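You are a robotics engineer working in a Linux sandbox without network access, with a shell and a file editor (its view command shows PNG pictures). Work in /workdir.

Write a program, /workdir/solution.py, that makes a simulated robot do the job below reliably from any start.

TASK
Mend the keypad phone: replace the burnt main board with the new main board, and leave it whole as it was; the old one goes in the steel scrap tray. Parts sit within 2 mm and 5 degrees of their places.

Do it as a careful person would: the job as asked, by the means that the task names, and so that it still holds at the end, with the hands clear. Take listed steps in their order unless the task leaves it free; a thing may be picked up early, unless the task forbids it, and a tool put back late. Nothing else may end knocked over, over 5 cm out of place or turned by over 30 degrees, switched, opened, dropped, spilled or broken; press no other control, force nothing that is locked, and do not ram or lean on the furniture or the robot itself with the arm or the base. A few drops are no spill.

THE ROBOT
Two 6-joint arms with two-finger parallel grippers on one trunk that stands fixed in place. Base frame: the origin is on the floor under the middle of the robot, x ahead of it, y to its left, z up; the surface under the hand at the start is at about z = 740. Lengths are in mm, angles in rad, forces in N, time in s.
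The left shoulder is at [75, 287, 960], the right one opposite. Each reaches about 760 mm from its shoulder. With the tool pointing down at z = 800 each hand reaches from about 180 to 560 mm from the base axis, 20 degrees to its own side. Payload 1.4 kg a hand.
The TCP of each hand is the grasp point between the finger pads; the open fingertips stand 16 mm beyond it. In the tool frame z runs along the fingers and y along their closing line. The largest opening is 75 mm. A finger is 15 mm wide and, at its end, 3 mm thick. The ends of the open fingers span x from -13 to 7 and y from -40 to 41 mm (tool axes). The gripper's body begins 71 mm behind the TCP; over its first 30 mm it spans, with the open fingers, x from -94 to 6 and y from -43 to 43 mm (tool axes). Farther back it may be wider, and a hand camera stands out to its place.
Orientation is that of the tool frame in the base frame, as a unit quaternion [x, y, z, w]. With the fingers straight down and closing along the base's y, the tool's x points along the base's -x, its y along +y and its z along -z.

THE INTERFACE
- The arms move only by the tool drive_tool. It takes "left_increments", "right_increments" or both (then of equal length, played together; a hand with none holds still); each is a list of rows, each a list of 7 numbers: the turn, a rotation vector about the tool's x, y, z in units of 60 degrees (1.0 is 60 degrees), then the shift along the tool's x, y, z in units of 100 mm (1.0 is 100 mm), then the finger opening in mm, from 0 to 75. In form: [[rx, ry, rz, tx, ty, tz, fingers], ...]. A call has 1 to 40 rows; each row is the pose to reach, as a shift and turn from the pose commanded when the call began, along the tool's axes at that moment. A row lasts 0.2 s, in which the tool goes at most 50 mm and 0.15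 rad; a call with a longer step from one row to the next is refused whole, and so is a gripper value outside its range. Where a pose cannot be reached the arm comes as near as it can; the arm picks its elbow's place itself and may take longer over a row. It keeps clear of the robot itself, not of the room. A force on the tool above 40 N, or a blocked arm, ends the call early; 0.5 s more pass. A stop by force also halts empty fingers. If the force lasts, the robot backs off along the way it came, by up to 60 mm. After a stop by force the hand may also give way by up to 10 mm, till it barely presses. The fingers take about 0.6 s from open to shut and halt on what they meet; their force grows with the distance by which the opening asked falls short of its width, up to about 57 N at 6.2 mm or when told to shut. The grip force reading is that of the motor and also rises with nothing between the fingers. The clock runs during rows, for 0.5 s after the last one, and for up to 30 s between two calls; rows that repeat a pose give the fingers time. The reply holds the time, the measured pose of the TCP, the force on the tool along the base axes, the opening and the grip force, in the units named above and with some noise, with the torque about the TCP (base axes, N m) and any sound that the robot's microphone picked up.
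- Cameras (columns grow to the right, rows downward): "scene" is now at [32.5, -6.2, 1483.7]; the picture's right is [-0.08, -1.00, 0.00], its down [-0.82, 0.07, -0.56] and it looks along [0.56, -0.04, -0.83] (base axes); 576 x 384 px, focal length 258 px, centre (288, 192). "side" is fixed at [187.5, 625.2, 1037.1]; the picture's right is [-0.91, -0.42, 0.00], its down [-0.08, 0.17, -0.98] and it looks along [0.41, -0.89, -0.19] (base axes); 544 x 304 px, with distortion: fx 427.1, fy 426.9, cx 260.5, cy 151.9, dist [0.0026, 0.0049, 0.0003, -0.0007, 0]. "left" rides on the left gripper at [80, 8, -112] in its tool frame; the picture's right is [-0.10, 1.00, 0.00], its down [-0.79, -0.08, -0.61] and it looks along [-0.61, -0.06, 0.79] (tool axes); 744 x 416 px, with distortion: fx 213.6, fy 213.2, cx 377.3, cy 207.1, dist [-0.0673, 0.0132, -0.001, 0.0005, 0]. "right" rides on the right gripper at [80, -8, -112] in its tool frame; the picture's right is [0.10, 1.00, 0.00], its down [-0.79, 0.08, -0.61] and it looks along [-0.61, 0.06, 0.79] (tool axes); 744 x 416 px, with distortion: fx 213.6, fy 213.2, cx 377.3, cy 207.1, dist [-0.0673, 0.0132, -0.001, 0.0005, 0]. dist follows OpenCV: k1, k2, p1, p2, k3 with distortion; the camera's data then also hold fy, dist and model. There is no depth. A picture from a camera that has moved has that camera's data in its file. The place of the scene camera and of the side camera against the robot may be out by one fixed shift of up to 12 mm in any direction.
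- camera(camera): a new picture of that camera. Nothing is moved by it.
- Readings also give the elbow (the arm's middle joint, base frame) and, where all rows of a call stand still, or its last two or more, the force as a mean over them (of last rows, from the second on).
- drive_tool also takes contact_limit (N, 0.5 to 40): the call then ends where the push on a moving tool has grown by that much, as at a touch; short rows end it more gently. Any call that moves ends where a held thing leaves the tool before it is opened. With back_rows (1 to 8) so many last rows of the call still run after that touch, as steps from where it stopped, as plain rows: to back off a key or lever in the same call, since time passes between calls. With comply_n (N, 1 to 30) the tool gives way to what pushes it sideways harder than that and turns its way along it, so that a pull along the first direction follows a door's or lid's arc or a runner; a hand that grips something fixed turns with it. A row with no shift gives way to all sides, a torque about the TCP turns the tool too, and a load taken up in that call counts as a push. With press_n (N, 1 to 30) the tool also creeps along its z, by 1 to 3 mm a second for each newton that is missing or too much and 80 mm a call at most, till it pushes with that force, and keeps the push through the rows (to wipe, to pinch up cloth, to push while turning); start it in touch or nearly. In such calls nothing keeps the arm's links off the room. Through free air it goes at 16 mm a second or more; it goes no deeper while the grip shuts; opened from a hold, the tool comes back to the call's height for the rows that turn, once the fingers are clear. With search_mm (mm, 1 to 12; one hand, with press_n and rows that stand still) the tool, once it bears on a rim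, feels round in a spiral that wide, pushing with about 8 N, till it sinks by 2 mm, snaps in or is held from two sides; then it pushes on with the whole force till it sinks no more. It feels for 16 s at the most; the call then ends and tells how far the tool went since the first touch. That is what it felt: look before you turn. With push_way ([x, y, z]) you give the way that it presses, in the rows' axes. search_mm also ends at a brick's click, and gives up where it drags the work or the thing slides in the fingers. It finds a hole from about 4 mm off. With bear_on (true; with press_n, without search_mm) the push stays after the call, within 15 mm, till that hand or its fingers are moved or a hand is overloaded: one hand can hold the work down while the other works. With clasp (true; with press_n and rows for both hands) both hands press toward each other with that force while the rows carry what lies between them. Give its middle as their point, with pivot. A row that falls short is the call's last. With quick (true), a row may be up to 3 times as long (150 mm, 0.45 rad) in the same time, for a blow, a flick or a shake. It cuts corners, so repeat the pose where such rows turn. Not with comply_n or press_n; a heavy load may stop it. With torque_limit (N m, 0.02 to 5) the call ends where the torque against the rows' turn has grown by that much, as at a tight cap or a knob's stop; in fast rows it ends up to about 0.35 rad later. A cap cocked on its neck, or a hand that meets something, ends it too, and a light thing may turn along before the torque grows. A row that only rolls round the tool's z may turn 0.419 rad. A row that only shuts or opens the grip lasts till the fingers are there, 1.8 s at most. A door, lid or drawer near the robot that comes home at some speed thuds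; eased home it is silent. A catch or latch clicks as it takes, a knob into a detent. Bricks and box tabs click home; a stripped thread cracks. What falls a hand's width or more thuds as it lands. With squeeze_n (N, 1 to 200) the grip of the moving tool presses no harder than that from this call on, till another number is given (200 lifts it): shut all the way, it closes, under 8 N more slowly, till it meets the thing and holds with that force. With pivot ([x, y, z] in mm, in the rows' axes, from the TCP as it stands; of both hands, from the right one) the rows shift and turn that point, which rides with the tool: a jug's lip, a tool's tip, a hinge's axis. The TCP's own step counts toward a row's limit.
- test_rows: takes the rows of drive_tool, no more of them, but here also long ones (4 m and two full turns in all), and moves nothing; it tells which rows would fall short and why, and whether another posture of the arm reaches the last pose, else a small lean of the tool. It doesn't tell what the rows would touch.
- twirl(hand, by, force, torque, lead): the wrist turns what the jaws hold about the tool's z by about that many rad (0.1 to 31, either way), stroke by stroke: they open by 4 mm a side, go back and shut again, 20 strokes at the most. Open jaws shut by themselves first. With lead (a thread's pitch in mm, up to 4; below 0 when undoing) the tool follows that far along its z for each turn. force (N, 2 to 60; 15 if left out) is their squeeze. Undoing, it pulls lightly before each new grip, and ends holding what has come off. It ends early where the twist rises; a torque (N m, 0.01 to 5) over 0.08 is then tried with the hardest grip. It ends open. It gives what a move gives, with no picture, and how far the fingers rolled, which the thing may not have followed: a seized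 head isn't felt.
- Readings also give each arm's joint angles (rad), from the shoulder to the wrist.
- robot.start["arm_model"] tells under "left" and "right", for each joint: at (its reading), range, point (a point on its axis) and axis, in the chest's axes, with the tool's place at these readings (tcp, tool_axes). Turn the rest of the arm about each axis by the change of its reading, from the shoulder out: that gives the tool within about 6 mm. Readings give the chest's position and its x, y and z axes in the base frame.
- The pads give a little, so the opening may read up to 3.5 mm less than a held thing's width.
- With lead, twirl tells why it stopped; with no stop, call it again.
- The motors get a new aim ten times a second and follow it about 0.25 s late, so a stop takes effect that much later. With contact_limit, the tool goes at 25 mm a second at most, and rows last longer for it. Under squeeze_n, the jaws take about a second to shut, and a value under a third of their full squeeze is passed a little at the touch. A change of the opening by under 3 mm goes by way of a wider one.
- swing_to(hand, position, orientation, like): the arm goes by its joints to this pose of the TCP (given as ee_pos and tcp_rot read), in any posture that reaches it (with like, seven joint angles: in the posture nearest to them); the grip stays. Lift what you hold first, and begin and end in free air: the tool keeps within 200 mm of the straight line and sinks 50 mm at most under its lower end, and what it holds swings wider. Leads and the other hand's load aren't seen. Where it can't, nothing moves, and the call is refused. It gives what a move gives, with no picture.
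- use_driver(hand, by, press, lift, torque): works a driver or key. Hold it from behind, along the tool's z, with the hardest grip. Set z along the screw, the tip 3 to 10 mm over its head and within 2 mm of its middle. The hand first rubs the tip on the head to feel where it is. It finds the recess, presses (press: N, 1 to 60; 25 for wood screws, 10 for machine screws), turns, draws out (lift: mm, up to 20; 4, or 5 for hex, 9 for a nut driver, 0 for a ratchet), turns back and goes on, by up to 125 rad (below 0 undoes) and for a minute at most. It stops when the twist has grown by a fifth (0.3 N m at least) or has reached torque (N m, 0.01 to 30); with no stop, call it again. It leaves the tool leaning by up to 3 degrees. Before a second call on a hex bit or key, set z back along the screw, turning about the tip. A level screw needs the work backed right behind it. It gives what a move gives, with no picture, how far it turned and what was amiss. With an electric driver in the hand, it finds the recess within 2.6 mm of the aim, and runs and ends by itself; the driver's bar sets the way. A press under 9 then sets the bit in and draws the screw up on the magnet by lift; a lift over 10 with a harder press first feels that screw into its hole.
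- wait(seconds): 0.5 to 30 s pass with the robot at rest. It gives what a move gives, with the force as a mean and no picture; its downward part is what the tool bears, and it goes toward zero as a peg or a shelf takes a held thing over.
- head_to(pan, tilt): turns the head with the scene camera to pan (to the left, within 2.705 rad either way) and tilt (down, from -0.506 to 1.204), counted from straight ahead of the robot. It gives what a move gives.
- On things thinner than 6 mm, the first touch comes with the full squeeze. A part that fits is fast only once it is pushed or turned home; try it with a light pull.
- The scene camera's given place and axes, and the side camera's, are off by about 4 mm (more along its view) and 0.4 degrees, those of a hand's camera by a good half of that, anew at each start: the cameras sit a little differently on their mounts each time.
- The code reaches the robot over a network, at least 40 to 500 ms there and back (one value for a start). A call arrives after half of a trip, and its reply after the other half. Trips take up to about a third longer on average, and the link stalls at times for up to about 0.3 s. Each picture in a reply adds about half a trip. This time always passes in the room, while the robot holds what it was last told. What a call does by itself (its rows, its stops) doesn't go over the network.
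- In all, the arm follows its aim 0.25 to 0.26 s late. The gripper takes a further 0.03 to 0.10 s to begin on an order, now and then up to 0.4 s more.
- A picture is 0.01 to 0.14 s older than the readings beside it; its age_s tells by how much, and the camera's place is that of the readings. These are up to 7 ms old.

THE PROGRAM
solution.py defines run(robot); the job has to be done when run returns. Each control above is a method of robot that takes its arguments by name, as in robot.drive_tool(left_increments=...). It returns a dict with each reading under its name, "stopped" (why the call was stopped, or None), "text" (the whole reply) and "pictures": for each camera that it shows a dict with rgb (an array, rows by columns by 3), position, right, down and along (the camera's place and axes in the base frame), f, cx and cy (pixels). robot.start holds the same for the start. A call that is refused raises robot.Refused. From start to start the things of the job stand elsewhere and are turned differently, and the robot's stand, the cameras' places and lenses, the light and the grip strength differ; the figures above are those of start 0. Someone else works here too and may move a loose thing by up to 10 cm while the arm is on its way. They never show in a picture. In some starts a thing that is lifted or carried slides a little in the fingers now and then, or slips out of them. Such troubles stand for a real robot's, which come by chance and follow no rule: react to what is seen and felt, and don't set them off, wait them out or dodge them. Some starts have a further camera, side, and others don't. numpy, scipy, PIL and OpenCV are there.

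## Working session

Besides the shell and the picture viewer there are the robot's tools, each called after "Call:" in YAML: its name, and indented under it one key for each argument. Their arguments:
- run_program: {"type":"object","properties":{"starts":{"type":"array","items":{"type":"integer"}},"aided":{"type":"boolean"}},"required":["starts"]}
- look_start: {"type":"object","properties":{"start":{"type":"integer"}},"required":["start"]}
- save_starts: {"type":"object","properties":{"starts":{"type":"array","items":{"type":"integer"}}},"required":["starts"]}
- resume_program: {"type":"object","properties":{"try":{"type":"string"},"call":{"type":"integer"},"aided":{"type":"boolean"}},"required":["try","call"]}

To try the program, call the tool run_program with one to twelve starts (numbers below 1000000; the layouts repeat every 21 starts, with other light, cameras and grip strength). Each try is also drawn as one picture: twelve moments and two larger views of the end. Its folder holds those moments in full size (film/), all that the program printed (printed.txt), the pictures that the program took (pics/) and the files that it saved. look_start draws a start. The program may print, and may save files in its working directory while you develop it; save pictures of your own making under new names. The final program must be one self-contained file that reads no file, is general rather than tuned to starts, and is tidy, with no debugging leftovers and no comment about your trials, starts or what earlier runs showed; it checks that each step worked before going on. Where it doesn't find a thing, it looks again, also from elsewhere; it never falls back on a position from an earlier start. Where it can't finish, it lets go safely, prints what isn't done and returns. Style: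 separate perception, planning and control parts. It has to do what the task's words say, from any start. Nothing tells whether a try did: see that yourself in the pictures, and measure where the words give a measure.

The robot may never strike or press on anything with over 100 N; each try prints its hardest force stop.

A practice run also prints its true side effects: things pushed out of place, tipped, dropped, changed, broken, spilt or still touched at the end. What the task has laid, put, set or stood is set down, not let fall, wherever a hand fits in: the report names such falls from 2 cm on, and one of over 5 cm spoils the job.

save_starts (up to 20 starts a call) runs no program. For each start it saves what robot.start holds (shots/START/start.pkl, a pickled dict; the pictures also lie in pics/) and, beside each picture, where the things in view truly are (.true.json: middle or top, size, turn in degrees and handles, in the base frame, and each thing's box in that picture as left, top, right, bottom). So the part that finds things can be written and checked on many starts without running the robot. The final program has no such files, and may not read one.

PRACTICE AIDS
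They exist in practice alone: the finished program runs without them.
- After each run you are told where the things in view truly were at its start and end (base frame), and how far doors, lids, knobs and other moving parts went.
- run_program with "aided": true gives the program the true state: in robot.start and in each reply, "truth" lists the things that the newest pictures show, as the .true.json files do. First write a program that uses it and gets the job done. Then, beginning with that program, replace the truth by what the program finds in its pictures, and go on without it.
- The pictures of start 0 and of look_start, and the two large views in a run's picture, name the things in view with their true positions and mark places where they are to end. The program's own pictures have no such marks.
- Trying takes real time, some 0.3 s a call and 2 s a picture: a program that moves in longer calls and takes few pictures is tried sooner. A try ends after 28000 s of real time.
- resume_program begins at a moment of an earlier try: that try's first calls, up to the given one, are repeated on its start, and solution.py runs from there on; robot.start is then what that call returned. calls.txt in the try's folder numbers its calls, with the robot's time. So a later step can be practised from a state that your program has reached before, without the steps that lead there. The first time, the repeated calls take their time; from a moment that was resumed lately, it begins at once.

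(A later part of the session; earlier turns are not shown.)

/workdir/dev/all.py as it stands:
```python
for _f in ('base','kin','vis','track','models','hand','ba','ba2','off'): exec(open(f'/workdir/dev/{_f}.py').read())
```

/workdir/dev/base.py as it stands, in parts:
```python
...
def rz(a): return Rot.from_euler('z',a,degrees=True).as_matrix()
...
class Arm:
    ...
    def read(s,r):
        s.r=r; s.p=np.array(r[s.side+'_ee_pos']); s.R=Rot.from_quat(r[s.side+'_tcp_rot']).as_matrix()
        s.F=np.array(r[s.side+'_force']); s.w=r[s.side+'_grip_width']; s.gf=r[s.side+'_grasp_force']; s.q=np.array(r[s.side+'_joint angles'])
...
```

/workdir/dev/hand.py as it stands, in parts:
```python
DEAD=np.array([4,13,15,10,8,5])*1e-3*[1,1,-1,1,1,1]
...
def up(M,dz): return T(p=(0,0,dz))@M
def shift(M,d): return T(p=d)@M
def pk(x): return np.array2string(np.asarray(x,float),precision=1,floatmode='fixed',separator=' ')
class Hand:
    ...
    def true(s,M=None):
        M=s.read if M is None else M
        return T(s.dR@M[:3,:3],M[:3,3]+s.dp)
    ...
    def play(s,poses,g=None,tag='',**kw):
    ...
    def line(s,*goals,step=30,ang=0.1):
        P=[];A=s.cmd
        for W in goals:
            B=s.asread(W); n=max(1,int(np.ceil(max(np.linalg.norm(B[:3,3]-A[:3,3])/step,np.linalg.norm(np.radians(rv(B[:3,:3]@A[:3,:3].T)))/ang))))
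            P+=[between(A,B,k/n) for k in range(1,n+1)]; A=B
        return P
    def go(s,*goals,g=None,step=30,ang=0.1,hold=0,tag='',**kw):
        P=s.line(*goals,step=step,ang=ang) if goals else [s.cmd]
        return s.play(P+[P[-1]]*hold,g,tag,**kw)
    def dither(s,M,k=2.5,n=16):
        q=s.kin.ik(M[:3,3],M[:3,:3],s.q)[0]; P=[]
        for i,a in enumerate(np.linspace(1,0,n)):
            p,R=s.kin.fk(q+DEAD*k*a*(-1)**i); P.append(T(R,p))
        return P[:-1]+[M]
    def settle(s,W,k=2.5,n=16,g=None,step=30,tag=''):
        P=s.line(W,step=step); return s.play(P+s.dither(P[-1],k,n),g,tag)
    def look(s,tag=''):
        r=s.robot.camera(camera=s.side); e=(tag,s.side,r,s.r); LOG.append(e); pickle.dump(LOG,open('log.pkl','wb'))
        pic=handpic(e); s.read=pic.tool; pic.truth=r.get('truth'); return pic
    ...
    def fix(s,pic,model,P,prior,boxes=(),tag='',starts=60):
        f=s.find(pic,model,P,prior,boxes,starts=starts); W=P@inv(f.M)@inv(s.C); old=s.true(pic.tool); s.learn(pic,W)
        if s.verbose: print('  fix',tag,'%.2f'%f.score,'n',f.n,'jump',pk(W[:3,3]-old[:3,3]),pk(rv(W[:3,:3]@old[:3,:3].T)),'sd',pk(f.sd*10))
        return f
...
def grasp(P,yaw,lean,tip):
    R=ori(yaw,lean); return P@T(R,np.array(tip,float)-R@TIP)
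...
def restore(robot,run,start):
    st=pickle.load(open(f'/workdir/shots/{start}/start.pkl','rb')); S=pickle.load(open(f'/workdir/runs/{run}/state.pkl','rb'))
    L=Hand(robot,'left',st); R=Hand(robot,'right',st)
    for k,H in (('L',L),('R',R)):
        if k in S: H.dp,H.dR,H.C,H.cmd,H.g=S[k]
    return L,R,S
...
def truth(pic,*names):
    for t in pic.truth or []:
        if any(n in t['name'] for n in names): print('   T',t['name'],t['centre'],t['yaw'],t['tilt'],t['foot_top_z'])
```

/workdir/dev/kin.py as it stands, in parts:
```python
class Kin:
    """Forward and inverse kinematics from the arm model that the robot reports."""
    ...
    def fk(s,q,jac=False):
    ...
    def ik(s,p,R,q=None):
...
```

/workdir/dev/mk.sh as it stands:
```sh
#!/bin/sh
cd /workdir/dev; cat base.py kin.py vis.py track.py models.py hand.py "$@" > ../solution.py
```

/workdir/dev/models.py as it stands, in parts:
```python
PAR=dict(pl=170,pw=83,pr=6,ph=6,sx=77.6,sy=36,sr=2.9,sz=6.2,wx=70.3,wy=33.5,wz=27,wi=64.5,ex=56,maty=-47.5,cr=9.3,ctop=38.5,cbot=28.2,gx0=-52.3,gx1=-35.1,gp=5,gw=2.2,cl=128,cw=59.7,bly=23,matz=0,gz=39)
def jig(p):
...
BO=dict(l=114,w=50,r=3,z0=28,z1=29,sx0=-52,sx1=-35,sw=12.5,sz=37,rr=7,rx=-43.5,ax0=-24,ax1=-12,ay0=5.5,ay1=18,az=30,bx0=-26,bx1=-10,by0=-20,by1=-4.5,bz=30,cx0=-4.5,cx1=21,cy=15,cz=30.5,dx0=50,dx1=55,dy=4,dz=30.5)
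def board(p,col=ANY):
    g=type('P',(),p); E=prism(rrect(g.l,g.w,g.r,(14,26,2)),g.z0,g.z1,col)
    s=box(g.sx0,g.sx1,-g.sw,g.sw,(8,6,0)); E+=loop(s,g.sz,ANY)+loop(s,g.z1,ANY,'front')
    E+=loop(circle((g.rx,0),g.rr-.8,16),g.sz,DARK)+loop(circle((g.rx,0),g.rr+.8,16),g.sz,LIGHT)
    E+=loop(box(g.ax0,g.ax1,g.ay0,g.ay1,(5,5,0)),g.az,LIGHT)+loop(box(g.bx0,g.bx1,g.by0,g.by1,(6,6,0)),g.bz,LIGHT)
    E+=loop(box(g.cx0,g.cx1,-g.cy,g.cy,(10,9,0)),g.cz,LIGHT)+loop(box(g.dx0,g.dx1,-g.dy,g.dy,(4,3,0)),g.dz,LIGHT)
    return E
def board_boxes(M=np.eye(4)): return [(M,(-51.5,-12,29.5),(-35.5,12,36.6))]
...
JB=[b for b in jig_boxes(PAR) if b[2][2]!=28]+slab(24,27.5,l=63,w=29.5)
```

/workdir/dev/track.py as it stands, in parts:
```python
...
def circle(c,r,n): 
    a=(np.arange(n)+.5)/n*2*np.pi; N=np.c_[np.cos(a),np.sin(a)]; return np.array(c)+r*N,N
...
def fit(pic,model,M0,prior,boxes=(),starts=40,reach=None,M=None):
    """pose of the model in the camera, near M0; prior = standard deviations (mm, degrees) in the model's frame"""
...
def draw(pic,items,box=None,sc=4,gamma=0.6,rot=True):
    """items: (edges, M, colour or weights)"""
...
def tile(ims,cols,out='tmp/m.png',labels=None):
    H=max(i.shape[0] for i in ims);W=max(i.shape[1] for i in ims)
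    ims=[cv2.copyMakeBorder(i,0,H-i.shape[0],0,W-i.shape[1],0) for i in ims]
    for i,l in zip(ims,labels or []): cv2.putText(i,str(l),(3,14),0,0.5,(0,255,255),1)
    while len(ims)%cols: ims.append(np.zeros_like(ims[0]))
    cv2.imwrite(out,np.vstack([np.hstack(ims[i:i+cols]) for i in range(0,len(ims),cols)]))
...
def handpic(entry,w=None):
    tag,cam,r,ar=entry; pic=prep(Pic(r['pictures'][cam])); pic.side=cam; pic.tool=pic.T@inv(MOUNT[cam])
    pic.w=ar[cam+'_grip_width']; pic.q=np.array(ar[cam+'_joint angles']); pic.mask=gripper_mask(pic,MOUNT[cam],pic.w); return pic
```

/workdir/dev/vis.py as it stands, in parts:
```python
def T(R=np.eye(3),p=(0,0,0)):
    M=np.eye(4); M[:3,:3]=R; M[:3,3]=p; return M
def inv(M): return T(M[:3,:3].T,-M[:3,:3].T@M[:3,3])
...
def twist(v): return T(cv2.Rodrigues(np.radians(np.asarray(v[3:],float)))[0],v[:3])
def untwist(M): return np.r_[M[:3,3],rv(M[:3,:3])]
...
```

Call:
resume_program:
  try: "013_start5"
  call: 132
  aided: true

```text
start 5: the program ran to its end; ended at 198 s after 18 calls; force stops 0; side effects: kp burnt is still touched; picture: runs/014_start5/film.png
truly, at the start (base frame, mm): new main board middle [479.0, 274.0, 758.0], turned -94.0 degrees; front shell middle [507.0, 115.0, 769.0], turned -90.0 degrees; red back cover middle [507.0, 115.0, 776.0], turned -90.0 degrees; scrap top [512.0, -80.0, 746.0], turned -90.0 degrees; parts stand middle [479.0, 274.0, 748.0], turned -94.0 degrees; steel scrap tray middle [512.0, -80.0, 751.0], turned -90.0 degrees; blue main board middle [538.0, 477.0, 755.0], turned -90.0 degrees; parts stand middle [625.0, -55.0, 748.0], turned -90.0 degrees; white speaker cover middle [612.0, 489.0, 752.0], turned -90.0 degrees; black phone battery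 middle [538.0, 559.0, 757.0], turned -90.0 degrees
truly, at the end (base frame, mm): new main board middle [481.0, 275.0, 758.0], turned -92.0 degrees; blue phone battery middle [392.0, 46.0, 743.0], turned -90.0 degrees; front shell middle [507.0, 115.0, 769.0], turned -90.0 degrees; grey middle frame middle [303.0, 149.0, 744.0], turned -90.0 degrees; red back cover middle [397.0, 232.0, 746.0], turned -90.0 degrees; burnt main board middle [505.0, 115.0, 816.0], turned -90.0 degrees; scrap top [512.0, -80.0, 746.0], turned -90.0 degrees; parts stand middle [482.0, 274.0, 748.0], turned -92.0 degrees; steel scrap tray middle [512.0, -80.0, 751.0], turned -90.0 degrees; parts stand middle [625.0, -55.0, 748.0], turned -90.0 degrees; blue main board middle [538.0, 477.0, 755.0], turned -90.0 degrees; leaflet middle [855.0, 121.0, 873.0], turned -89.0 degrees; white speaker cover middle [612.0, 489.0, 752.0], turned -90.0 degrees; parts stand middle [610.0, 525.0, 748.0], turned -90.0 degrees; black phone battery middle [538.0, 559.0, 757.0], turned -90.0 degrees; grey board cover middle [612.0, 555.0, 753.0], turned -90.0 degrees
 l t 178.8 at [504.0 158.6 810.8] lag [ 0.0 -0.4 -2.6] F [ 2.4 -1.3  0.0] w 33.8 0.0  
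  fix  0.76 n 425 jump [-0.8 -1.5  0.7] [-0.0  0.7 -0.0] sd [0.8 1.5 1.4 2.1 1.3 1.0]
  err [ 1.4  1.4  0.5  0.1 -0.1  0.2]
  err [ 0.5 -0.6  0.3  0.1  0.1 -0.0]
 l t 189.0 at [503.9 158.9 789.6] lag [ 0.0  1.1 -0.3] F [ 0.3 -0.2  0.2] w 17.1 42.7  
  fix  0.71 n 369 jump [0.0 0.4 0.2] [ 0.0  0.1 -0.0] sd [0.9 1.5 1.2 2.0 1.2 1.0]
 l t 190.3 at [504.2 160.0 791.8] lag [ 0.2  1.0 -3.1] F [ 8.5 -3.0 -2.8] w 17.1 42.3  
 l t 191.3 at [503.3 160.2 795.4] lag [-0.7  1.2 -4.5] F [ 1.3  0.0 -2.0] w 17.1 42.2  
 l t 192.3 at [501.6 160.6 799.9] lag [-2.4  1.6 -5.0] F [ 0.4 -0.5 -1.6] w 17.1 43.0  
 l t 193.3 at [503.0 160.7 806.3] lag [-1.0  1.7 -3.6] F [-5.4  1.7 -0.4] w 17.1 42.9  
   T burnt main board [506.0, 115.0, 791.0] -90.0 0 [786.0, 795.0]
 l t 195.0 at [441.9 162.1 828.1] lag [-2.1  3.1 -1.8] F [ 1.9  0.3 -0.3] w 17.1 42.5  
   T burnt main board [446.0, 119.0, 813.0] -90.0 0 [808.0, 818.0]
 l t 196.6 at [502.4 160.0 830.5] lag [-1.6  1.0  0.6] F [-2.8  0.9 -0.2] w 17.1 42.8  
   T burnt main board [505.0, 115.0, 816.0] -90.0 1 [811.0, 821.0]
KEEP l t 197.5 at [502.4 160.0 830.5] lag [-1.6  1.0  0.6] F [-2.3  0.2 -0.6] w 17.1 42.5
```

```bash
cd /workdir; cat > tmp/u6.py <<'E'
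exec(open('dev/all.py').read())
l=pickle.load(open('runs/014_start5/log.pkl','rb'))
ims=[]
for tag,k in (('gripboard',0),('heldboard',0),('shell',0),('shell',1)):
    pic=handpic([e for e in l if e[0]==tag][k]); ims.append(draw(pic,[],box=(150,70,470,260),sc=2.8,gamma=0.6))
tile(ims,2)
E
python3 tmp/u6.py; tail -1 runs/014_start5/calls.txt
```

```text
150 197.5 s drive_tool
```

View /workdir/tmp/m.png

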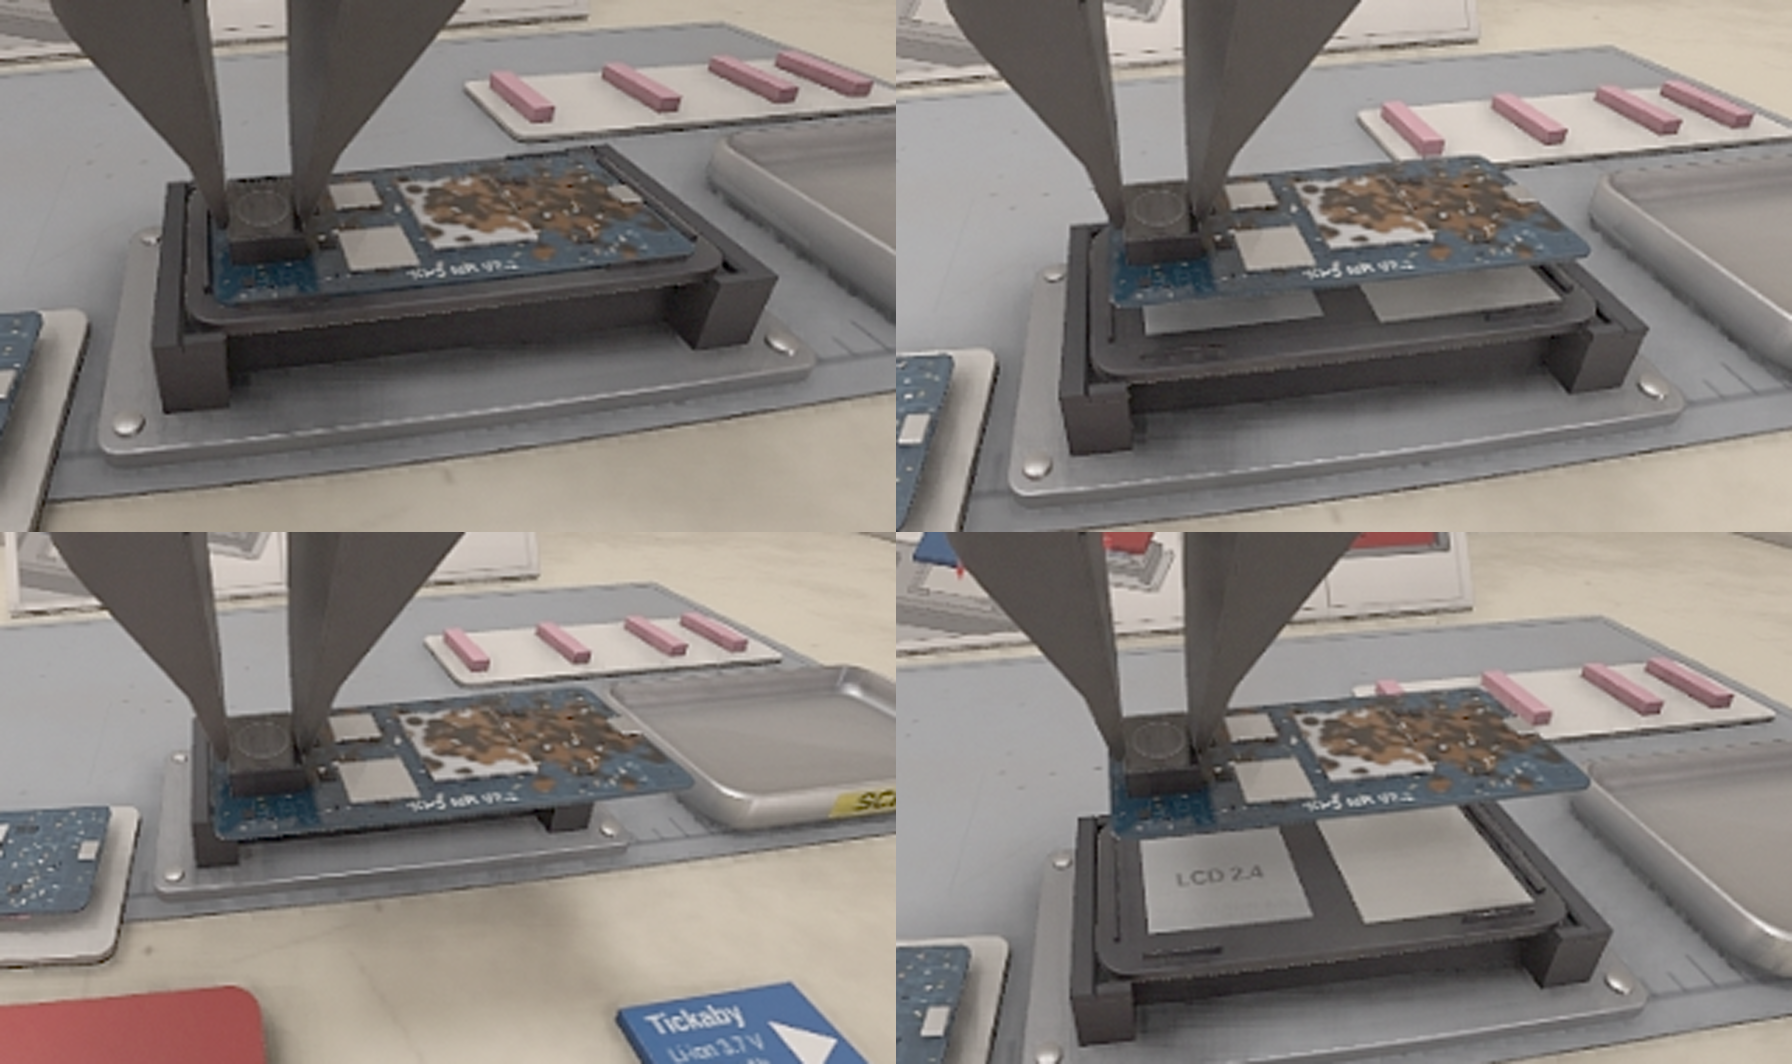

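```bash
cd /workdir
cat >> dev/hand.py <<'E'
class Held:
    def __init__(s,H,J,model,own,solid,fixed,boxes,G):
        s.H=H; s.J=J; s.model=model; s.own=own; s.solid=solid; s.fixed=fixed; s.boxes=boxes; s.M=inv(G@H.C)
    def see(s,tag='',prior=(1,1,1,1,1,1)):
        H=s.H; pic=H.look(tag); f=fit(pic,s.model,s.M,prior,s.own); s.M=f.M
        Q=inv(s.J)@H.true(pic.tool)@H.C@s.M; v=H.verbose; H.verbose=False
        g=H.fix(pic,s.fixed,s.J,[2,2,2,1,1,1],s.boxes+[(Q@M,a,b) for M,a,b in s.solid]); H.verbose=v
        s.Q=inv(g.M)@f.M; s.pic=pic; s.e=untwist(T(p=(0,0,-30))@s.Q@T(p=(0,0,30)))
        print('   see',tag,'%.2f %.2f'%(f.score,g.score),pk(s.e)); return s.e
    def tool(s,off):
        return s.J@T(p=(0,0,30))@twist(off)@T(p=(0,0,-30))@inv(s.M)@inv(s.H.C)
E
cat > dev/e7.py <<'E'
def run(robot):
    L,R,S=restore(robot,'014_start5',5); J=T(rz(-90),[507,115,742]); L.verbose=False
    h=Held(L,J,board(BO),board_boxes(),[(np.eye(4),(-58,-26,27.5),(58,26,30))]+board_boxes(),jig(PAR),JB,grasp(np.eye(4),90,25,[-44,-2,31.5]))
    h.see('h')
    for off in ([0,0,0],[1.5,0,0],[0,1.5,0],[-2.5,0,0],[0,-2.5,0],[0,0,2]):
        print('OFF',off); o=np.array([off[0],off[1],6,0,0,off[2]],float)
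        for k in range(3):
            L.settle(h.tool(o)); e=h.see('hover')-o
            if np.abs(e[:2]).max()<0.6: break
        o[2]=-8; L.go(h.tool(o),step=2,hold=1); h.see('down'); print('      F',L.F,L.r['text'].count('heard'))
        L.play(L.dither(L.cmd,2,12)); h.see('dith'); truth(h.pic,'burnt')
        o[2]=10; L.go(h.tool(o),step=5)
E
dev/mk.sh e7.py
```

```text
(no output)
```

Call:
resume_program:
  try: "014_start5"
  call: 150
  aided: true

```text
start 5: the program ran to its end; ended at 297 s after 57 calls; force stops 0; side effects: kp burnt is still touched; picture: runs/015_start5/film.png
truly, at the start (base frame, mm): new main board middle [479.0, 274.0, 758.0], turned -94.0 degrees; front shell middle [507.0, 115.0, 769.0], turned -90.0 degrees; red back cover middle [507.0, 115.0, 776.0], turned -90.0 degrees; scrap top [512.0, -80.0, 746.0], turned -90.0 degrees; parts stand middle [479.0, 274.0, 748.0], turned -94.0 degrees; steel scrap tray middle [512.0, -80.0, 751.0], turned -90.0 degrees; blue main board middle [538.0, 477.0, 755.0], turned -90.0 degrees; parts stand middle [625.0, -55.0, 748.0], turned -90.0 degrees; white speaker cover middle [612.0, 489.0, 752.0], turned -90.0 degrees; black phone battery middle [538.0, 559.0, 757.0], turned -90.0 degrees
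truly, at the end (base frame, mm): new main board middle [481.0, 275.0, 758.0], turned -92.0 degrees; blue phone battery middle [392.0, 46.0, 743.0], turned -90.0 degrees; front shell middle [507.0, 115.0, 769.0], turned -90.0 degrees; grey middle frame middle [303.0, 149.0, 744.0], turned -90.0 degrees; red back cover middle [397.0, 232.0, 746.0], turned -90.0 degrees; burnt main board middle [505.0, 117.0, 779.0], turned -87.0 degrees; scrap top [512.0, -80.0, 746.0], turned -90.0 degrees; parts stand middle [482.0, 274.0, 748.0], turned -92.0 degrees; steel scrap tray middle [512.0, -80.0, 751.0], turned -90.0 degrees; parts stand middle [625.0, -55.0, 748.0], turned -90.0 degrees; blue main board middle [538.0, 477.0, 755.0], turned -90.0 degrees; white speaker cover middle [612.0, 489.0, 752.0], turned -90.0 degrees; leaflet middle [855.0, 121.0, 873.0], turned -89.0 degrees; parts stand middle [610.0, 525.0, 748.0], turned -90.0 degrees; black phone battery middle [538.0, 559.0, 757.0], turned -90.0 degrees; grey board cover middle [612.0, 555.0, 753.0], turned -90.0 degrees
   see h 0.81 0.81 [ 0.1 -1.3 41.0  0.3  0.1  0.8]
OFF [0, 0, 0]
   see hover 0.77 0.80 [-1.3  0.6  5.6 -0.3 -0.4  0.0]
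   see hover 0.76 0.80 [-0.8 -0.0  5.1  0.1  0.0 -0.0]
   see hover 0.76 0.80 [ 0.4  0.1  5.9 -0.2  0.2  0.2]
   see down 0.77 0.79 [ 1.4  2.9  1.7  0.3 -0.4 -0.9]
      F [ 0.1 -0.4  3.9] 0
   see dith 0.75 0.79 [ 1.4  5.3  1.8  1.3 -0.6 -1.3]
   T burnt main board [512.0, 114.0, 777.0] -91.0 2 [771.0, 782.0]
OFF [1.5, 0, 0]
   see hover 0.79 0.80 [1.5 0.3 4.7 0.1 0.4 0.5]
   see down 0.72 0.80 [ 3.9  5.3  1.8  0.7 -0.6 -0.3]
      F [-1.4 -0.2  4.2] 0
   see dith 0.80 0.79 [ 4.0  8.0  2.0  1.7 -0.6 -0.1]
   T burnt main board [515.0, 111.0, 777.0] -90.0 2 [771.0, 783.0]
OFF [0, 1.5, 0]
   see hover 0.80 0.81 [-1.4  1.0  3.5 -0.6 -0.3 -0.1]
   see hover 0.78 0.81 [-0.9  0.7  5.3  0.1  0.3  0.1]
   see hover 0.80 0.80 [-0.0  0.6  5.1 -0.3  0.2 -0.0]
   see down 0.78 0.80 [ 0.8  3.5  2.0  0.1 -0.2 -0.7]
      F [-0.3  0.6  3.3] 0
   see dith 0.80 0.80 [ 0.7  5.9  2.2  0.9 -0.3 -0.3]
   T burnt main board [513.0, 114.0, 777.0] -90.0 1 [771.0, 782.0]
OFF [-2.5, 0, 0]
   see hover 0.79 0.81 [-3.3  1.1  3.1 -0.3  0.2  0.6]
   see hover 0.79 0.81 [-3.0 -0.5  4.1  0.5  0.2 -0.3]
   see down 0.82 0.81 [-2.6  1.9  1.3 -0.2 -0.1  0.1]
      F [-4.4  1.6  3.6] 0
   see dith 0.80 0.81 [-2.4  2.8  1.5  0.1 -0.4 -0.3]
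   T burnt main board [508.0, 118.0, 777.0] -90.0 0 [772.0, 782.0]
OFF [0, -2.5, 0]
   see hover 0.84 0.80 [-0.1 -3.0  5.8  0.4  0.2 -0.1]
   see down 0.81 0.81 [ 1.5 -0.1  1.9  0.1 -0.3  0.1]
      F [-3.3 -0.2  3.6] 0
   see dith 0.78 0.81 [ 2.7  1.9  1.1 -0.1 -1.0  0.1]
   T burnt main board [508.0, 113.0, 776.0] -90.0 1 [771.0, 782.0]
OFF [0, 0, 2]
   see hover 0.79 0.81 [-1.9 -1.1  3.4  0.5  0.4  2.0]
   see hover 0.79 0.81 [-1.4 -1.4  3.7 -0.4 -0.1  1.8]
   see hover 0.79 0.81 [-0.6  0.7  5.3 -0.1  0.2  2.5]
   see down 0.77 0.81 [ 0.3  3.2  1.8  0.0 -0.5  1.3]
      F [-8.7  3.1  5.2] 0
   see dith 0.76 0.81 [ 0.5  4.3  1.8  0.5 -0.6  0.8]
   T burnt main board [511.0, 115.0, 777.0] -88.0 1 [772.0, 782.0]
```

```bash
cd /workdir; cat runs/015_start5/printed.txt | head -40
```

```text
   see h 0.81 0.81 [ 0.1 -1.3 41.0  0.3  0.1  0.8]
OFF [0, 0, 0]
   see hover 0.77 0.80 [-1.3  0.6  5.6 -0.3 -0.4  0.0]
   see hover 0.76 0.80 [-0.8 -0.0  5.1  0.1  0.0 -0.0]
   see hover 0.76 0.80 [ 0.4  0.1  5.9 -0.2  0.2  0.2]
   see down 0.77 0.79 [ 1.4  2.9  1.7  0.3 -0.4 -0.9]
      F [ 0.1 -0.4  3.9] 0
   see dith 0.75 0.79 [ 1.4  5.3  1.8  1.3 -0.6 -1.3]
   T burnt main board [512.0, 114.0, 777.0] -91.0 2 [771.0, 782.0]
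OFF [1.5, 0, 0]
   see hover 0.79 0.80 [1.5 0.3 4.7 0.1 0.4 0.5]
   see down 0.72 0.80 [ 3.9  5.3  1.8  0.7 -0.6 -0.3]
      F [-1.4 -0.2  4.2] 0
   see dith 0.80 0.79 [ 4.0  8.0  2.0  1.7 -0.6 -0.1]
   T burnt main board [515.0, 111.0, 777.0] -90.0 2 [771.0, 783.0]
OFF [0, 1.5, 0]
   see hover 0.80 0.81 [-1.4  1.0  3.5 -0.6 -0.3 -0.1]
   see hover 0.78 0.81 [-0.9  0.7  5.3  0.1  0.3  0.1]
   see hover 0.80 0.80 [-0.0  0.6  5.1 -0.3  0.2 -0.0]
   see down 0.78 0.80 [ 0.8  3.5  2.0  0.1 -0.2 -0.7]
      F [-0.3  0.6  3.3] 0
   see dith 0.80 0.80 [ 0.7  5.9  2.2  0.9 -0.3 -0.3]
   T burnt main board [513.0, 114.0, 777.0] -90.0 1 [771.0, 782.0]
OFF [-2.5, 0, 0]
   see hover 0.79 0.81 [-3.3  1.1  3.1 -0.3  0.2  0.6]
   see hover 0.79 0.81 [-3.0 -0.5  4.1  0.5  0.2 -0.3]
   see down 0.82 0.81 [-2.6  1.9  1.3 -0.2 -0.1  0.1]
      F [-4.4  1.6  3.6] 0
   see dith 0.80 0.81 [-2.4  2.8  1.5  0.1 -0.4 -0.3]
   T burnt main board [508.0, 118.0, 777.0] -90.0 0 [772.0, 782.0]
OFF [0, -2.5, 0]
   see hover 0.84 0.80 [-0.1 -3.0  5.8  0.4  0.2 -0.1]
   see down 0.81 0.81 [ 1.5 -0.1  1.9  0.1 -0.3  0.1]
      F [-3.3 -0.2  3.6] 0
   see dith 0.78 0.81 [ 2.7  1.9  1.1 -0.1 -1.0  0.1]
   T burnt main board [508.0, 113.0, 776.0] -90.0 1 [771.0, 782.0]
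OFF [0, 0, 2]
   see hover 0.79 0.81 [-1.9 -1.1  3.4  0.5  0.4  2.0]
   see hover 0.79 0.81 [-1.4 -1.4  3.7 -0.4 -0.1  1.8]
   see hover 0.79 0.81 [-0.6  0.7  5.3 -0.1  0.2  2.5]
```

```bash
cd /workdir
cat > dev/e8.py <<'E'
def run(robot):
    L,R,S=restore(robot,'014_start5',5); L.verbose=False; K=L.kin; D=[]
    L.settle(up(L.true(),15)); M=L.cmd; q0=K.ik(M[:3,3],M[:3,:3],L.q)[0]; d=np.abs(DEAD)
    wave=np.r_[np.arange(0,3,.25),np.arange(3,-3,-.25),np.arange(-3,0.1,.25)]
    for sg in ([1,1,-1,1,1,1],[1,-1,0,0,-1,0],[0,0,1,-1,0,1]):
        for a in wave:
            q=q0+d*a*sg; p,Rr=K.fk(q); L.play([T(Rr,p)]*2)
            D.append((q,L.q,K.ik(L.read[:3,3],L.read[:3,:3],q)[0],np.r_[L.F,L.r['left_torque']]))
    pickle.dump((q0,D),open('id.pkl','wb'))
E
dev/mk.sh e8.py
cat > dev/plot.py <<'E'
import numpy as np,cv2
def plot(series,size=(300,260),title=''):
    """series: list of (x,y,colour,joined)"""
    im=np.full((size[1],size[0],3),255,np.uint8); X=np.concatenate([s[0] for s in series]);Y=np.concatenate([s[1] for s in series])
    x0,x1,y0,y1=X.min(),X.max()+1e-9,Y.min(),Y.max()+1e-9
    f=lambda x,y:(int(35+(x-x0)/(x1-x0)*(size[0]-45)),int(size[1]-20-(y-y0)/(y1-y0)*(size[1]-40)))
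    if x0<0<x1: cv2.line(im,f(0,y0),f(0,y1),(200,200,200))
    if y0<0<y1: cv2.line(im,f(x0,0),f(x1,0),(200,200,200))
    for x,y,c,j in series:
        for i in range(len(x)):
            cv2.circle(im,f(x[i],y[i]),2,c,-1)
            if j and i: cv2.line(im,f(x[i-1],y[i-1]),f(x[i],y[i]),c)
    for t,p in (('%.3g'%y1,(0,24)),('%.3g'%y0,(0,size[1]-20)),('%.3g'%x0,(30,size[1]-4)),('%.3g'%x1,(size[0]-40,size[1]-4)),(title,(70,12))): cv2.putText(im,t,p,0,0.38,(0,0,0),1)
    return im
E
sed -i "s/'ba',/'plot','ba',/" dev/all.py
```

```text
(no output)
```

Call:
resume_program:
  try: "014_start5"
  call: 150
  aided: true

```text
start 5: the program ran to its end; ended at 347 s after 148 calls; force stops 0; side effects: kp burnt is still touched; picture: runs/016_start5/film.png
truly, at the start (base frame, mm): new main board middle [479.0, 274.0, 758.0], turned -94.0 degrees; front shell middle [507.0, 115.0, 769.0], turned -90.0 degrees; red back cover middle [507.0, 115.0, 776.0], turned -90.0 degrees; scrap top [512.0, -80.0, 746.0], turned -90.0 degrees; parts stand middle [479.0, 274.0, 748.0], turned -94.0 degrees; steel scrap tray middle [512.0, -80.0, 751.0], turned -90.0 degrees; blue main board middle [538.0, 477.0, 755.0], turned -90.0 degrees; parts stand middle [625.0, -55.0, 748.0], turned -90.0 degrees; white speaker cover middle [612.0, 489.0, 752.0], turned -90.0 degrees; black phone battery middle [538.0, 559.0, 757.0], turned -90.0 degrees
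truly, at the end (base frame, mm): new main board middle [481.0, 275.0, 758.0], turned -92.0 degrees; blue phone battery middle [392.0, 46.0, 743.0], turned -90.0 degrees; front shell middle [507.0, 115.0, 769.0], turned -90.0 degrees; grey middle frame middle [303.0, 149.0, 744.0], turned -90.0 degrees; red back cover middle [397.0, 232.0, 746.0], turned -90.0 degrees; burnt main board middle [505.0, 117.0, 830.0], turned -90.0 degrees; scrap top [512.0, -80.0, 746.0], turned -90.0 degrees; parts stand middle [482.0, 274.0, 748.0], turned -92.0 degrees; steel scrap tray middle [512.0, -80.0, 751.0], turned -90.0 degrees; parts stand middle [625.0, -55.0, 748.0], turned -90.0 degrees; blue main board middle [538.0, 477.0, 755.0], turned -90.0 degrees; leaflet middle [855.0, 121.0, 873.0], turned -89.0 degrees; white speaker cover middle [612.0, 489.0, 752.0], turned -90.0 degrees; parts stand middle [610.0, 525.0, 748.0], turned -90.0 degrees; black phone battery middle [538.0, 559.0, 757.0], turned -90.0 degrees; grey board cover middle [612.0, 555.0, 753.0], turned -90.0 degrees
```

```bash
cd /workdir; cat > tmp/u8.py <<'E'
exec(open('dev/all.py').read())
q0,D=pickle.load(open('runs/016_start5/id.pkl','rb')); K=Kin(pickle.load(open('shots/5/start.pkl','rb')),'left')
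qc,qr,qi,W=[np.array(x) for x in zip(*D)]
tau=np.array([(lambda J:J[:3].T@w[:3]/1000+J[3:].T@w[3:])(K.fk(q,True)[2]) for q,w in zip(qi,W)])
qr=qr+(qi-qr).mean(0); print(q0,(qi-qr).std(0)*1e3)
n=len(D)//3; cols=[(255,0,0),(0,150,0),(0,0,255)]; ims=[]
for j in range(6): ims.append(plot([((qc-q0)[k*n:k*n+n,j]*1e3,(qr-q0)[k*n:k*n+n,j]*1e3,cols[k],1) for k in range(3)],title='q%d read vs cmd'%j))
for j in range(6):
    ims.append(plot([((qc-qr)[k*n:k*n+n,j]*1e3,tau[k*n:k*n+n,j],cols[k],0) for k in range(3)],title='tau vs lag')); print(j,np.polyfit((qc-qr)[:,j],tau[:,j],1))
tile(ims,6)
E
python3 tmp/u8.py
```

```text
[0.32 0.62 1.56 0.56 1.69 0.32] [0.66 0.85 1.35 1.54 0.99 1.02]
0 [-28.96   0.  ]
1 [-0.67  0.1 ]
2 [-32.71  -0.11]
3 [10.25 -0.04]
4 [-1.94  0.  ]
5 [-4.85  0.  ]
```

View /workdir/tmp/m.png

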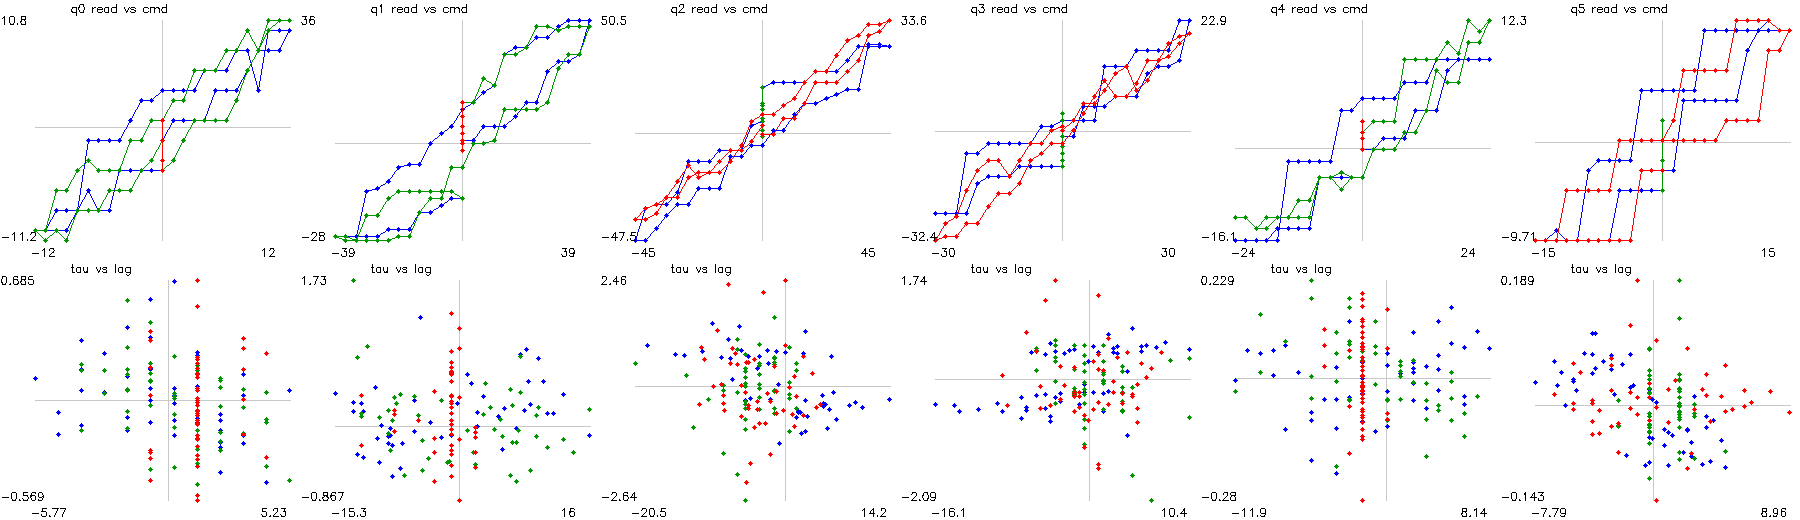

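```bash
cd /workdir; cat > tmp/u8.py <<'E'
exec(open('dev/all.py').read())
q0,D=pickle.load(open('runs/016_start5/id.pkl','rb')); K=Kin(pickle.load(open('shots/5/start.pkl','rb')),'left')
qc,qr,qi,W=[np.array(x) for x in zip(*D)]
qr=qr+(qi-qr).mean(0); lag=qc-qr; A=np.c_[lag,np.ones(len(lag))]
c=np.linalg.lstsq(A,W,rcond=None)[0]; print((c[:6].T/1000).round(3)); print('sd',W.std(0),(W-A@c).std(0))
J=K.fk(q0,True)[2].copy(); J[:3]/=1000; print((np.linalg.inv(J).T*[80,80,80,10,10,10]/-1000).round(3)); print(J)
print(np.corrcoef(W.T).round(2))
print(np.c_[lag[:30]*1000,W[:30]].round(1))
E
python3 tmp/u8.py
```

```text
[[-0.27 -0.14  0.14  0.25 -0.05  0.14]
 [ 0.16  0.05 -0.05 -0.09  0.01 -0.03]
 [-0.08  0.09  0.09  0.06 -0.05  0.05]
 [-0.   -0.    0.    0.   -0.    0.  ]
 [-0.01  0.   -0.   -0.   -0.    0.  ]
 [-0.   -0.   -0.    0.    0.   -0.  ]]
sd [2.31 1.01 0.8  0.03 0.03 0.03] [1.95 0.89 0.7  0.03 0.03 0.03]
[[ 0.06 -0.28  0.46 -0.02  0.    0.01]
 [ 0.17  0.09 -0.16  0.01  0.01  0.02]
 [-0.    0.11  0.15 -0.03  0.   -0.  ]
 [-0.03 -0.02  0.04 -0.01 -0.01  0.  ]
 [ 0.01 -0.06  0.12 -0.02  0.   -0.  ]
 [-0.01 -0.    0.01 -0.   -0.   -0.01]]
[[-0.14 -0.11 -0.31 -0.23  0.05  0.  ]
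 [-0.44  0.04  0.1   0.07  0.16 -0.04]
 [-0.   -0.44 -0.29 -0.05  0.    0.  ]
 [ 0.    0.31  0.31  0.31  0.88 -0.4 ]
 [ 0.    0.95  0.95  0.95 -0.29  0.01]
 [-1.    0.    0.   -0.    0.39  0.92]]
[[ 1.   -0.84 -0.04  0.65  0.4   0.28]
 [-0.84  1.    0.03 -0.55 -0.44 -0.31]
 [-0.04  0.03  1.   -0.09  0.25  0.05]
 [ 0.65 -0.55 -0.09  1.    0.25  0.25]
 [ 0.4  -0.44  0.25  0.25  1.    0.22]
 [ 0.28 -0.31  0.05  0.25  0.22  1.  ]]
[[  1.2  -1.   -5.5   1.4   0.1   2.7   0.8  -0.8   0.   -0.    0.   -0. ]
 [  0.2   2.2  -7.3   3.9   2.1   4.   -0.4   0.6   0.2  -0.    0.   -0. ]
 [  1.2   1.5  -0.   -2.6   2.1  -1.8  -1.6   0.9  -0.7  -0.    0.   -0. ]
 [  2.2   4.7  -3.8  -0.1   4.1  -0.5  -0.9   1.3   0.1  -0.    0.   -0. ]
 [  3.2   8.   -7.5   2.4   6.1   0.7  -1.8   1.    0.1   0.    0.    0. ]
 [  1.2   8.2  -6.3   1.9   3.1   2.   -2.9   1.2  -1.3  -0.   -0.   -0. ]
 [  2.2   7.5 -10.    4.4   5.1   3.2  -3.2   1.7  -1.   -0.   -0.   -0. ]
 [  3.2  10.7 -13.8   6.9   7.1   4.5  -2.1   1.2   0.3   0.    0.    0. ]
 [  2.2   5.   -3.5   2.4   2.1   0.7  -2.2   1.3   0.4   0.   -0.    0. ]
 [  1.2   5.2  -2.3   2.9   2.1  -0.   -2.7   0.9   1.3  -0.   -0.   -0. ]
 [  2.2   8.5  -6.    5.4   4.1   1.2  -1.7   0.8  -0.7   0.    0.    0. ]
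 [  3.2   9.7  -7.8   5.9   6.1   2.5  -2.1   0.7  -1.2  -0.    0.   -0. ]
 [  2.2   3.    2.5  -3.6   8.1   3.7  -1.8   1.2  -0.3  -0.   -0.   -0. ]
 [  1.2  -0.3   6.2  -6.1   6.1   2.5  -2.    0.6  -0.1  -0.   -0.   -0.1]
 [  0.2  -3.5   5.    0.4   4.1   0.2   0.9  -0.3  -0.4  -0.   -0.   -0. ]
 [  5.2  -4.8   2.7  -2.1   2.1  -0.   -1.8   0.4  -2.5  -0.   -0.    0. ]
 [  0.2  -5.    1.5  -4.6   0.1  -1.3   1.3  -0.2  -0.6   0.    0.    0. ]
 [ -0.8  -8.3   5.2  -7.1  -1.9  -2.5   1.2  -0.7   0.2  -0.    0.   -0. ]
 [  0.2  -8.5   2.   -4.6   0.1  -3.8   2.2  -1.   -0.5   0.    0.    0.1]
 [ -0.8 -11.8   5.7  -7.1  -1.9  -5.    2.9  -0.6   0.1   0.    0.   -0. ]
 [ -1.8 -13.    9.5  -9.6  -3.9  -6.3   1.9  -0.4  -0.9   0.    0.    0. ]
 [ -0.8  -7.3  -0.8   3.9  -2.9  -1.5   3.7  -1.6   0.    0.   -0.    0. ]
 [ -1.8  -8.5   3.    1.4  -4.9  -2.8   2.3  -1.1  -0.4   0.    0.    0. ]
 [ -2.8  -8.8   1.7  -1.1  -6.9  -4.    1.8  -0.8   0.    0.    0.    0.1]
 [ -3.8 -10.    5.5  -3.6  -8.9  -5.3   1.4  -0.2   0.    0.    0.    0. ]
 [ -3.8  -8.3   2.2  -4.1  -8.9  -6.5   2.8  -1.1   0.8   0.1   0.1   0. ]
 [ -4.8  -9.5   6.   -6.6 -10.9  -7.8   2.2  -0.3  -0.6   0.    0.    0. ]
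 [ -3.8  -9.8   2.7  -4.1  -3.9  -2.    2.8  -1.3   0.2   0.    0.    0. ]
 [ -2.8  -7.    1.5  -6.6  -5.9  -3.3   2.1  -1.3  -0.1   0.    0.    0. ]
 [ -3.8 -10.3   5.2  -9.1  -7.9  -4.5   2.5  -1.6  -1.7   0.    0.    0. ]]
```

```bash
cd /workdir; cat > dev/e8.py <<'E'
def run(robot):
    L,R,S=restore(robot,'013_start5',5); L.verbose=False; K=L.kin; D=[]
    for yaw,lean,p in ((90,25,[430,-30,740]),(0,15,[420,110,740])):
        G=grasp(T(rz(-90),p),yaw,lean,[0,0,0]); L.go(up(L.true(),40),up(G,80),g=2); L.go(up(G,10)); L.go(up(G,-5),step=4)
        for off in ([0,0,-20],[0,0,-40],[-15,0,-40],[-30,0,-40],[-30,15,-40],[-30,-15,-40],[-15,0,-30],[-8,0,-15],[-4,0,-8]):
            L.go(shift(G,off),step=4); L.play(L.dither(L.cmd,2,12)+[L.cmd]*4); M=L.cmd; L.play([M]*8)
            qc=K.ik(M[:3,3],M[:3,:3],L.q)[0]; qr=K.ik(L.read[:3,3],L.read[:3,:3],L.q)[0]; J=K.fk(qr,True)[2]
            tau=J[:3].T@L.F/1000+J[3:].T@np.array(L.r['left_torque'])
            print(off,pk(L.true()[:3,3]-G[:3,3]),'F',pk(L.F),'M',L.r['left_torque'],'lag',((qr-qc)*1e3).round(),'tau',tau.round(2)); D.append((qc,qr,L.F,L.r['left_torque']))
        L.go(up(G,20))
    pickle.dump(D,open('id.pkl','wb'))
E
dev/mk.sh e8.py
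```

```text
(no output)
```

Call:
resume_program:
  try: "013_start5"
  call: 132
  aided: true

```text
start 5: the program ran to its end; ended at 325 s after 62 calls; force stops 0; side effects: none; picture: runs/017_start5/film.png
truly, at the start (base frame, mm): new main board middle [479.0, 274.0, 758.0], turned -94.0 degrees; front shell middle [507.0, 115.0, 769.0], turned -90.0 degrees; red back cover middle [507.0, 115.0, 776.0], turned -90.0 degrees; scrap top [512.0, -80.0, 746.0], turned -90.0 degrees; parts stand middle [479.0, 274.0, 748.0], turned -94.0 degrees; steel scrap tray middle [512.0, -80.0, 751.0], turned -90.0 degrees; blue main board middle [538.0, 477.0, 755.0], turned -90.0 degrees; parts stand middle [625.0, -55.0, 748.0], turned -90.0 degrees; white speaker cover middle [612.0, 489.0, 752.0], turned -90.0 degrees; black phone battery middle [538.0, 559.0, 757.0], turned -90.0 degrees
truly, at the end (base frame, mm): new main board middle [481.0, 275.0, 758.0], turned -92.0 degrees; blue phone battery middle [392.0, 46.0, 743.0], turned -90.0 degrees; front shell middle [507.0, 115.0, 769.0], turned -90.0 degrees; grey middle frame middle [303.0, 149.0, 744.0], turned -90.0 degrees; red back cover middle [397.0, 232.0, 746.0], turned -90.0 degrees; burnt main board middle [507.0, 115.0, 775.0], turned -90.0 degrees; scrap top [512.0, -80.0, 746.0], turned -90.0 degrees; parts stand middle [482.0, 274.0, 748.0], turned -92.0 degrees; steel scrap tray middle [512.0, -80.0, 751.0], turned -90.0 degrees; parts stand middle [625.0, -55.0, 748.0], turned -90.0 degrees; blue main board middle [538.0, 477.0, 755.0], turned -90.0 degrees; white speaker cover middle [612.0, 489.0, 752.0], turned -90.0 degrees; leaflet middle [855.0,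 121.0, 873.0], turned -89.0 degrees
6.0 14.3] M [-0.05, -0.04, 0.05] lag [  5. -72. -26.  94.  18. -16.] tau [-0.3  -5.14 -0.77  1.38  0.32 -0.2 ]
[-15, 0, -40] [-0.1 -2.7 -3.2] F [-4.4  4.2 13.1] M [0.04, -0.09, -0.01] lag [ -2. -67. -28.  50.  42. -22.] tau [-0.08 -5.01 -1.29  0.76  0.38 -0.21]
[-30, 0, -40] [-2.1 -3.4 -3.4] F [-0.9  2.9 11.5] M [0.17, -0.08, 0.04] lag [-10. -61. -27.   5.  75. -14.] tau [-0.8  -4.83 -2.03  0.03  0.74 -0.16]
[-30, 15, -40] [-1.8 -1.8 -3.2] F [-1.6  2.6 10.3] M [0.0, -0.09, 0.04] lag [ -2. -58. -31. -30.  41.  -6.] tau [-0.46 -4.33 -1.77 -0.08  0.42 -0.05]
[-30, -15, -40] [-2.3 -5.5 -3.1] F [-2.2  5.7 13.1] M [0.05, -0.11, 0.05] lag [-18. -65. -23.  37. 102. -27.] tau [-1.4  -5.1  -1.45  0.65  0.98 -0.24]
[-15, 0, -30] [-0.4 -3.5 -2.5] F [-1.2  2.5  9.3] M [0.1, 0.0, 0.01] lag [ -3. -51. -14.  12.  36. -13.] tau [-0.53 -3.82 -1.46  0.2   0.43 -0.13]
[-8, 0, -15] [-1.0 -3.0 -1.6] F [ 0.2 -0.2  5.1] M [0.08, 0.03, -0.02] lag [ -1. -24.  -8.   3.  13.  -5.] tau [ 0.03 -2.4  -1.38 -0.23  0.11 -0.03]
[-4, 0, -8] [-0.9 -3.3 -0.7] F [0.5 0.7 2.2] M [0.01, 0.06, -0.07] lag [  2. -11.  -9.   3.   4.  -5.] tau [-0.35 -0.97 -0.49 -0.02  0.12 -0.09]
[0, 0, -20] [ 2.6 -2.2 -1.7] F [-0.1  0.3  9.5] M [0.13, 0.07, -0.02] lag [  2. -38. -18.  47.   3.  14.] tau [-0.07 -3.54 -1.77  0.13  0.05  0.02]
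[0, 0, -40] [ 2.4 -2.1 -2.5] F [-5.7  3.4 19.1] M [0.05, -0.1, -0.03] lag [ -1. -84. -27. 105.  -4.  19.] tau [-0.1  -6.16 -1.4   1.48  0.    0.22]
[-15, 0, -40] [ 0.4 -3.3 -2.9] F [-3.1  3.2 19.5] M [0.11, -0.04, -0.01] lag [ -3. -81. -35.  70.  19.   8.] tau [-0.54 -6.7  -2.42  0.77  0.27  0.1 ]
[-30, 0, -40] [-1.3 -3.6 -3.0] F [-1.8  2.4 18.6] M [0.2, -0.01, 0.0] lag [ -9. -81. -38.  29.  41.   1.] tau [-0.51 -6.56 -2.86  0.27  0.39  0.01]
[-30, 15, -40] [-0.3 -1.0 -3.1] F [-2.2  0.3 17.7] M [0.08, -0.03, -0.01] lag [ -0. -79. -40.   2.  -4.   7.] tau [ 0.32 -6.41 -3.03 -0.04 -0.18  0.03]
[-30, -15, -40] [-1.6 -5.1 -3.3] F [-0.1  4.6 18.3] M [0.1, -0.03, -0.01] lag [-18. -83. -30.  48.  92.  -2.] tau [-1.62 -6.59 -2.95  0.22  0.92 -0.08]
[-15, 0, -30] [ 0.4 -3.7 -2.5] F [-2.1  1.8 12.7] M [0.06, -0.05, 0.02] lag [ -1. -57. -31.  39.  22.   9.] tau [-0.26 -4.41 -1.64  0.45  0.14  0.09]
[-8, 0, -15] [ 1.1 -3.2 -1.6] F [-0.9  1.2  5.7] M [0.03, -0.04, 0.03] lag [ -2. -27. -16.  10.   3.   3.] tau [-0.29 -1.97 -0.69  0.24  0.12  0.06]
[-4, 0, -8] [-0.4 -1.6 -1.3] F [ 0.2 -0.4  3.8] M [0.0, 0.01, -0.02] lag [ -0. -17.  -2.   1.   1.   1.] tau [ 0.13 -1.54 -0.93 -0.11 -0.08 -0.02]
```

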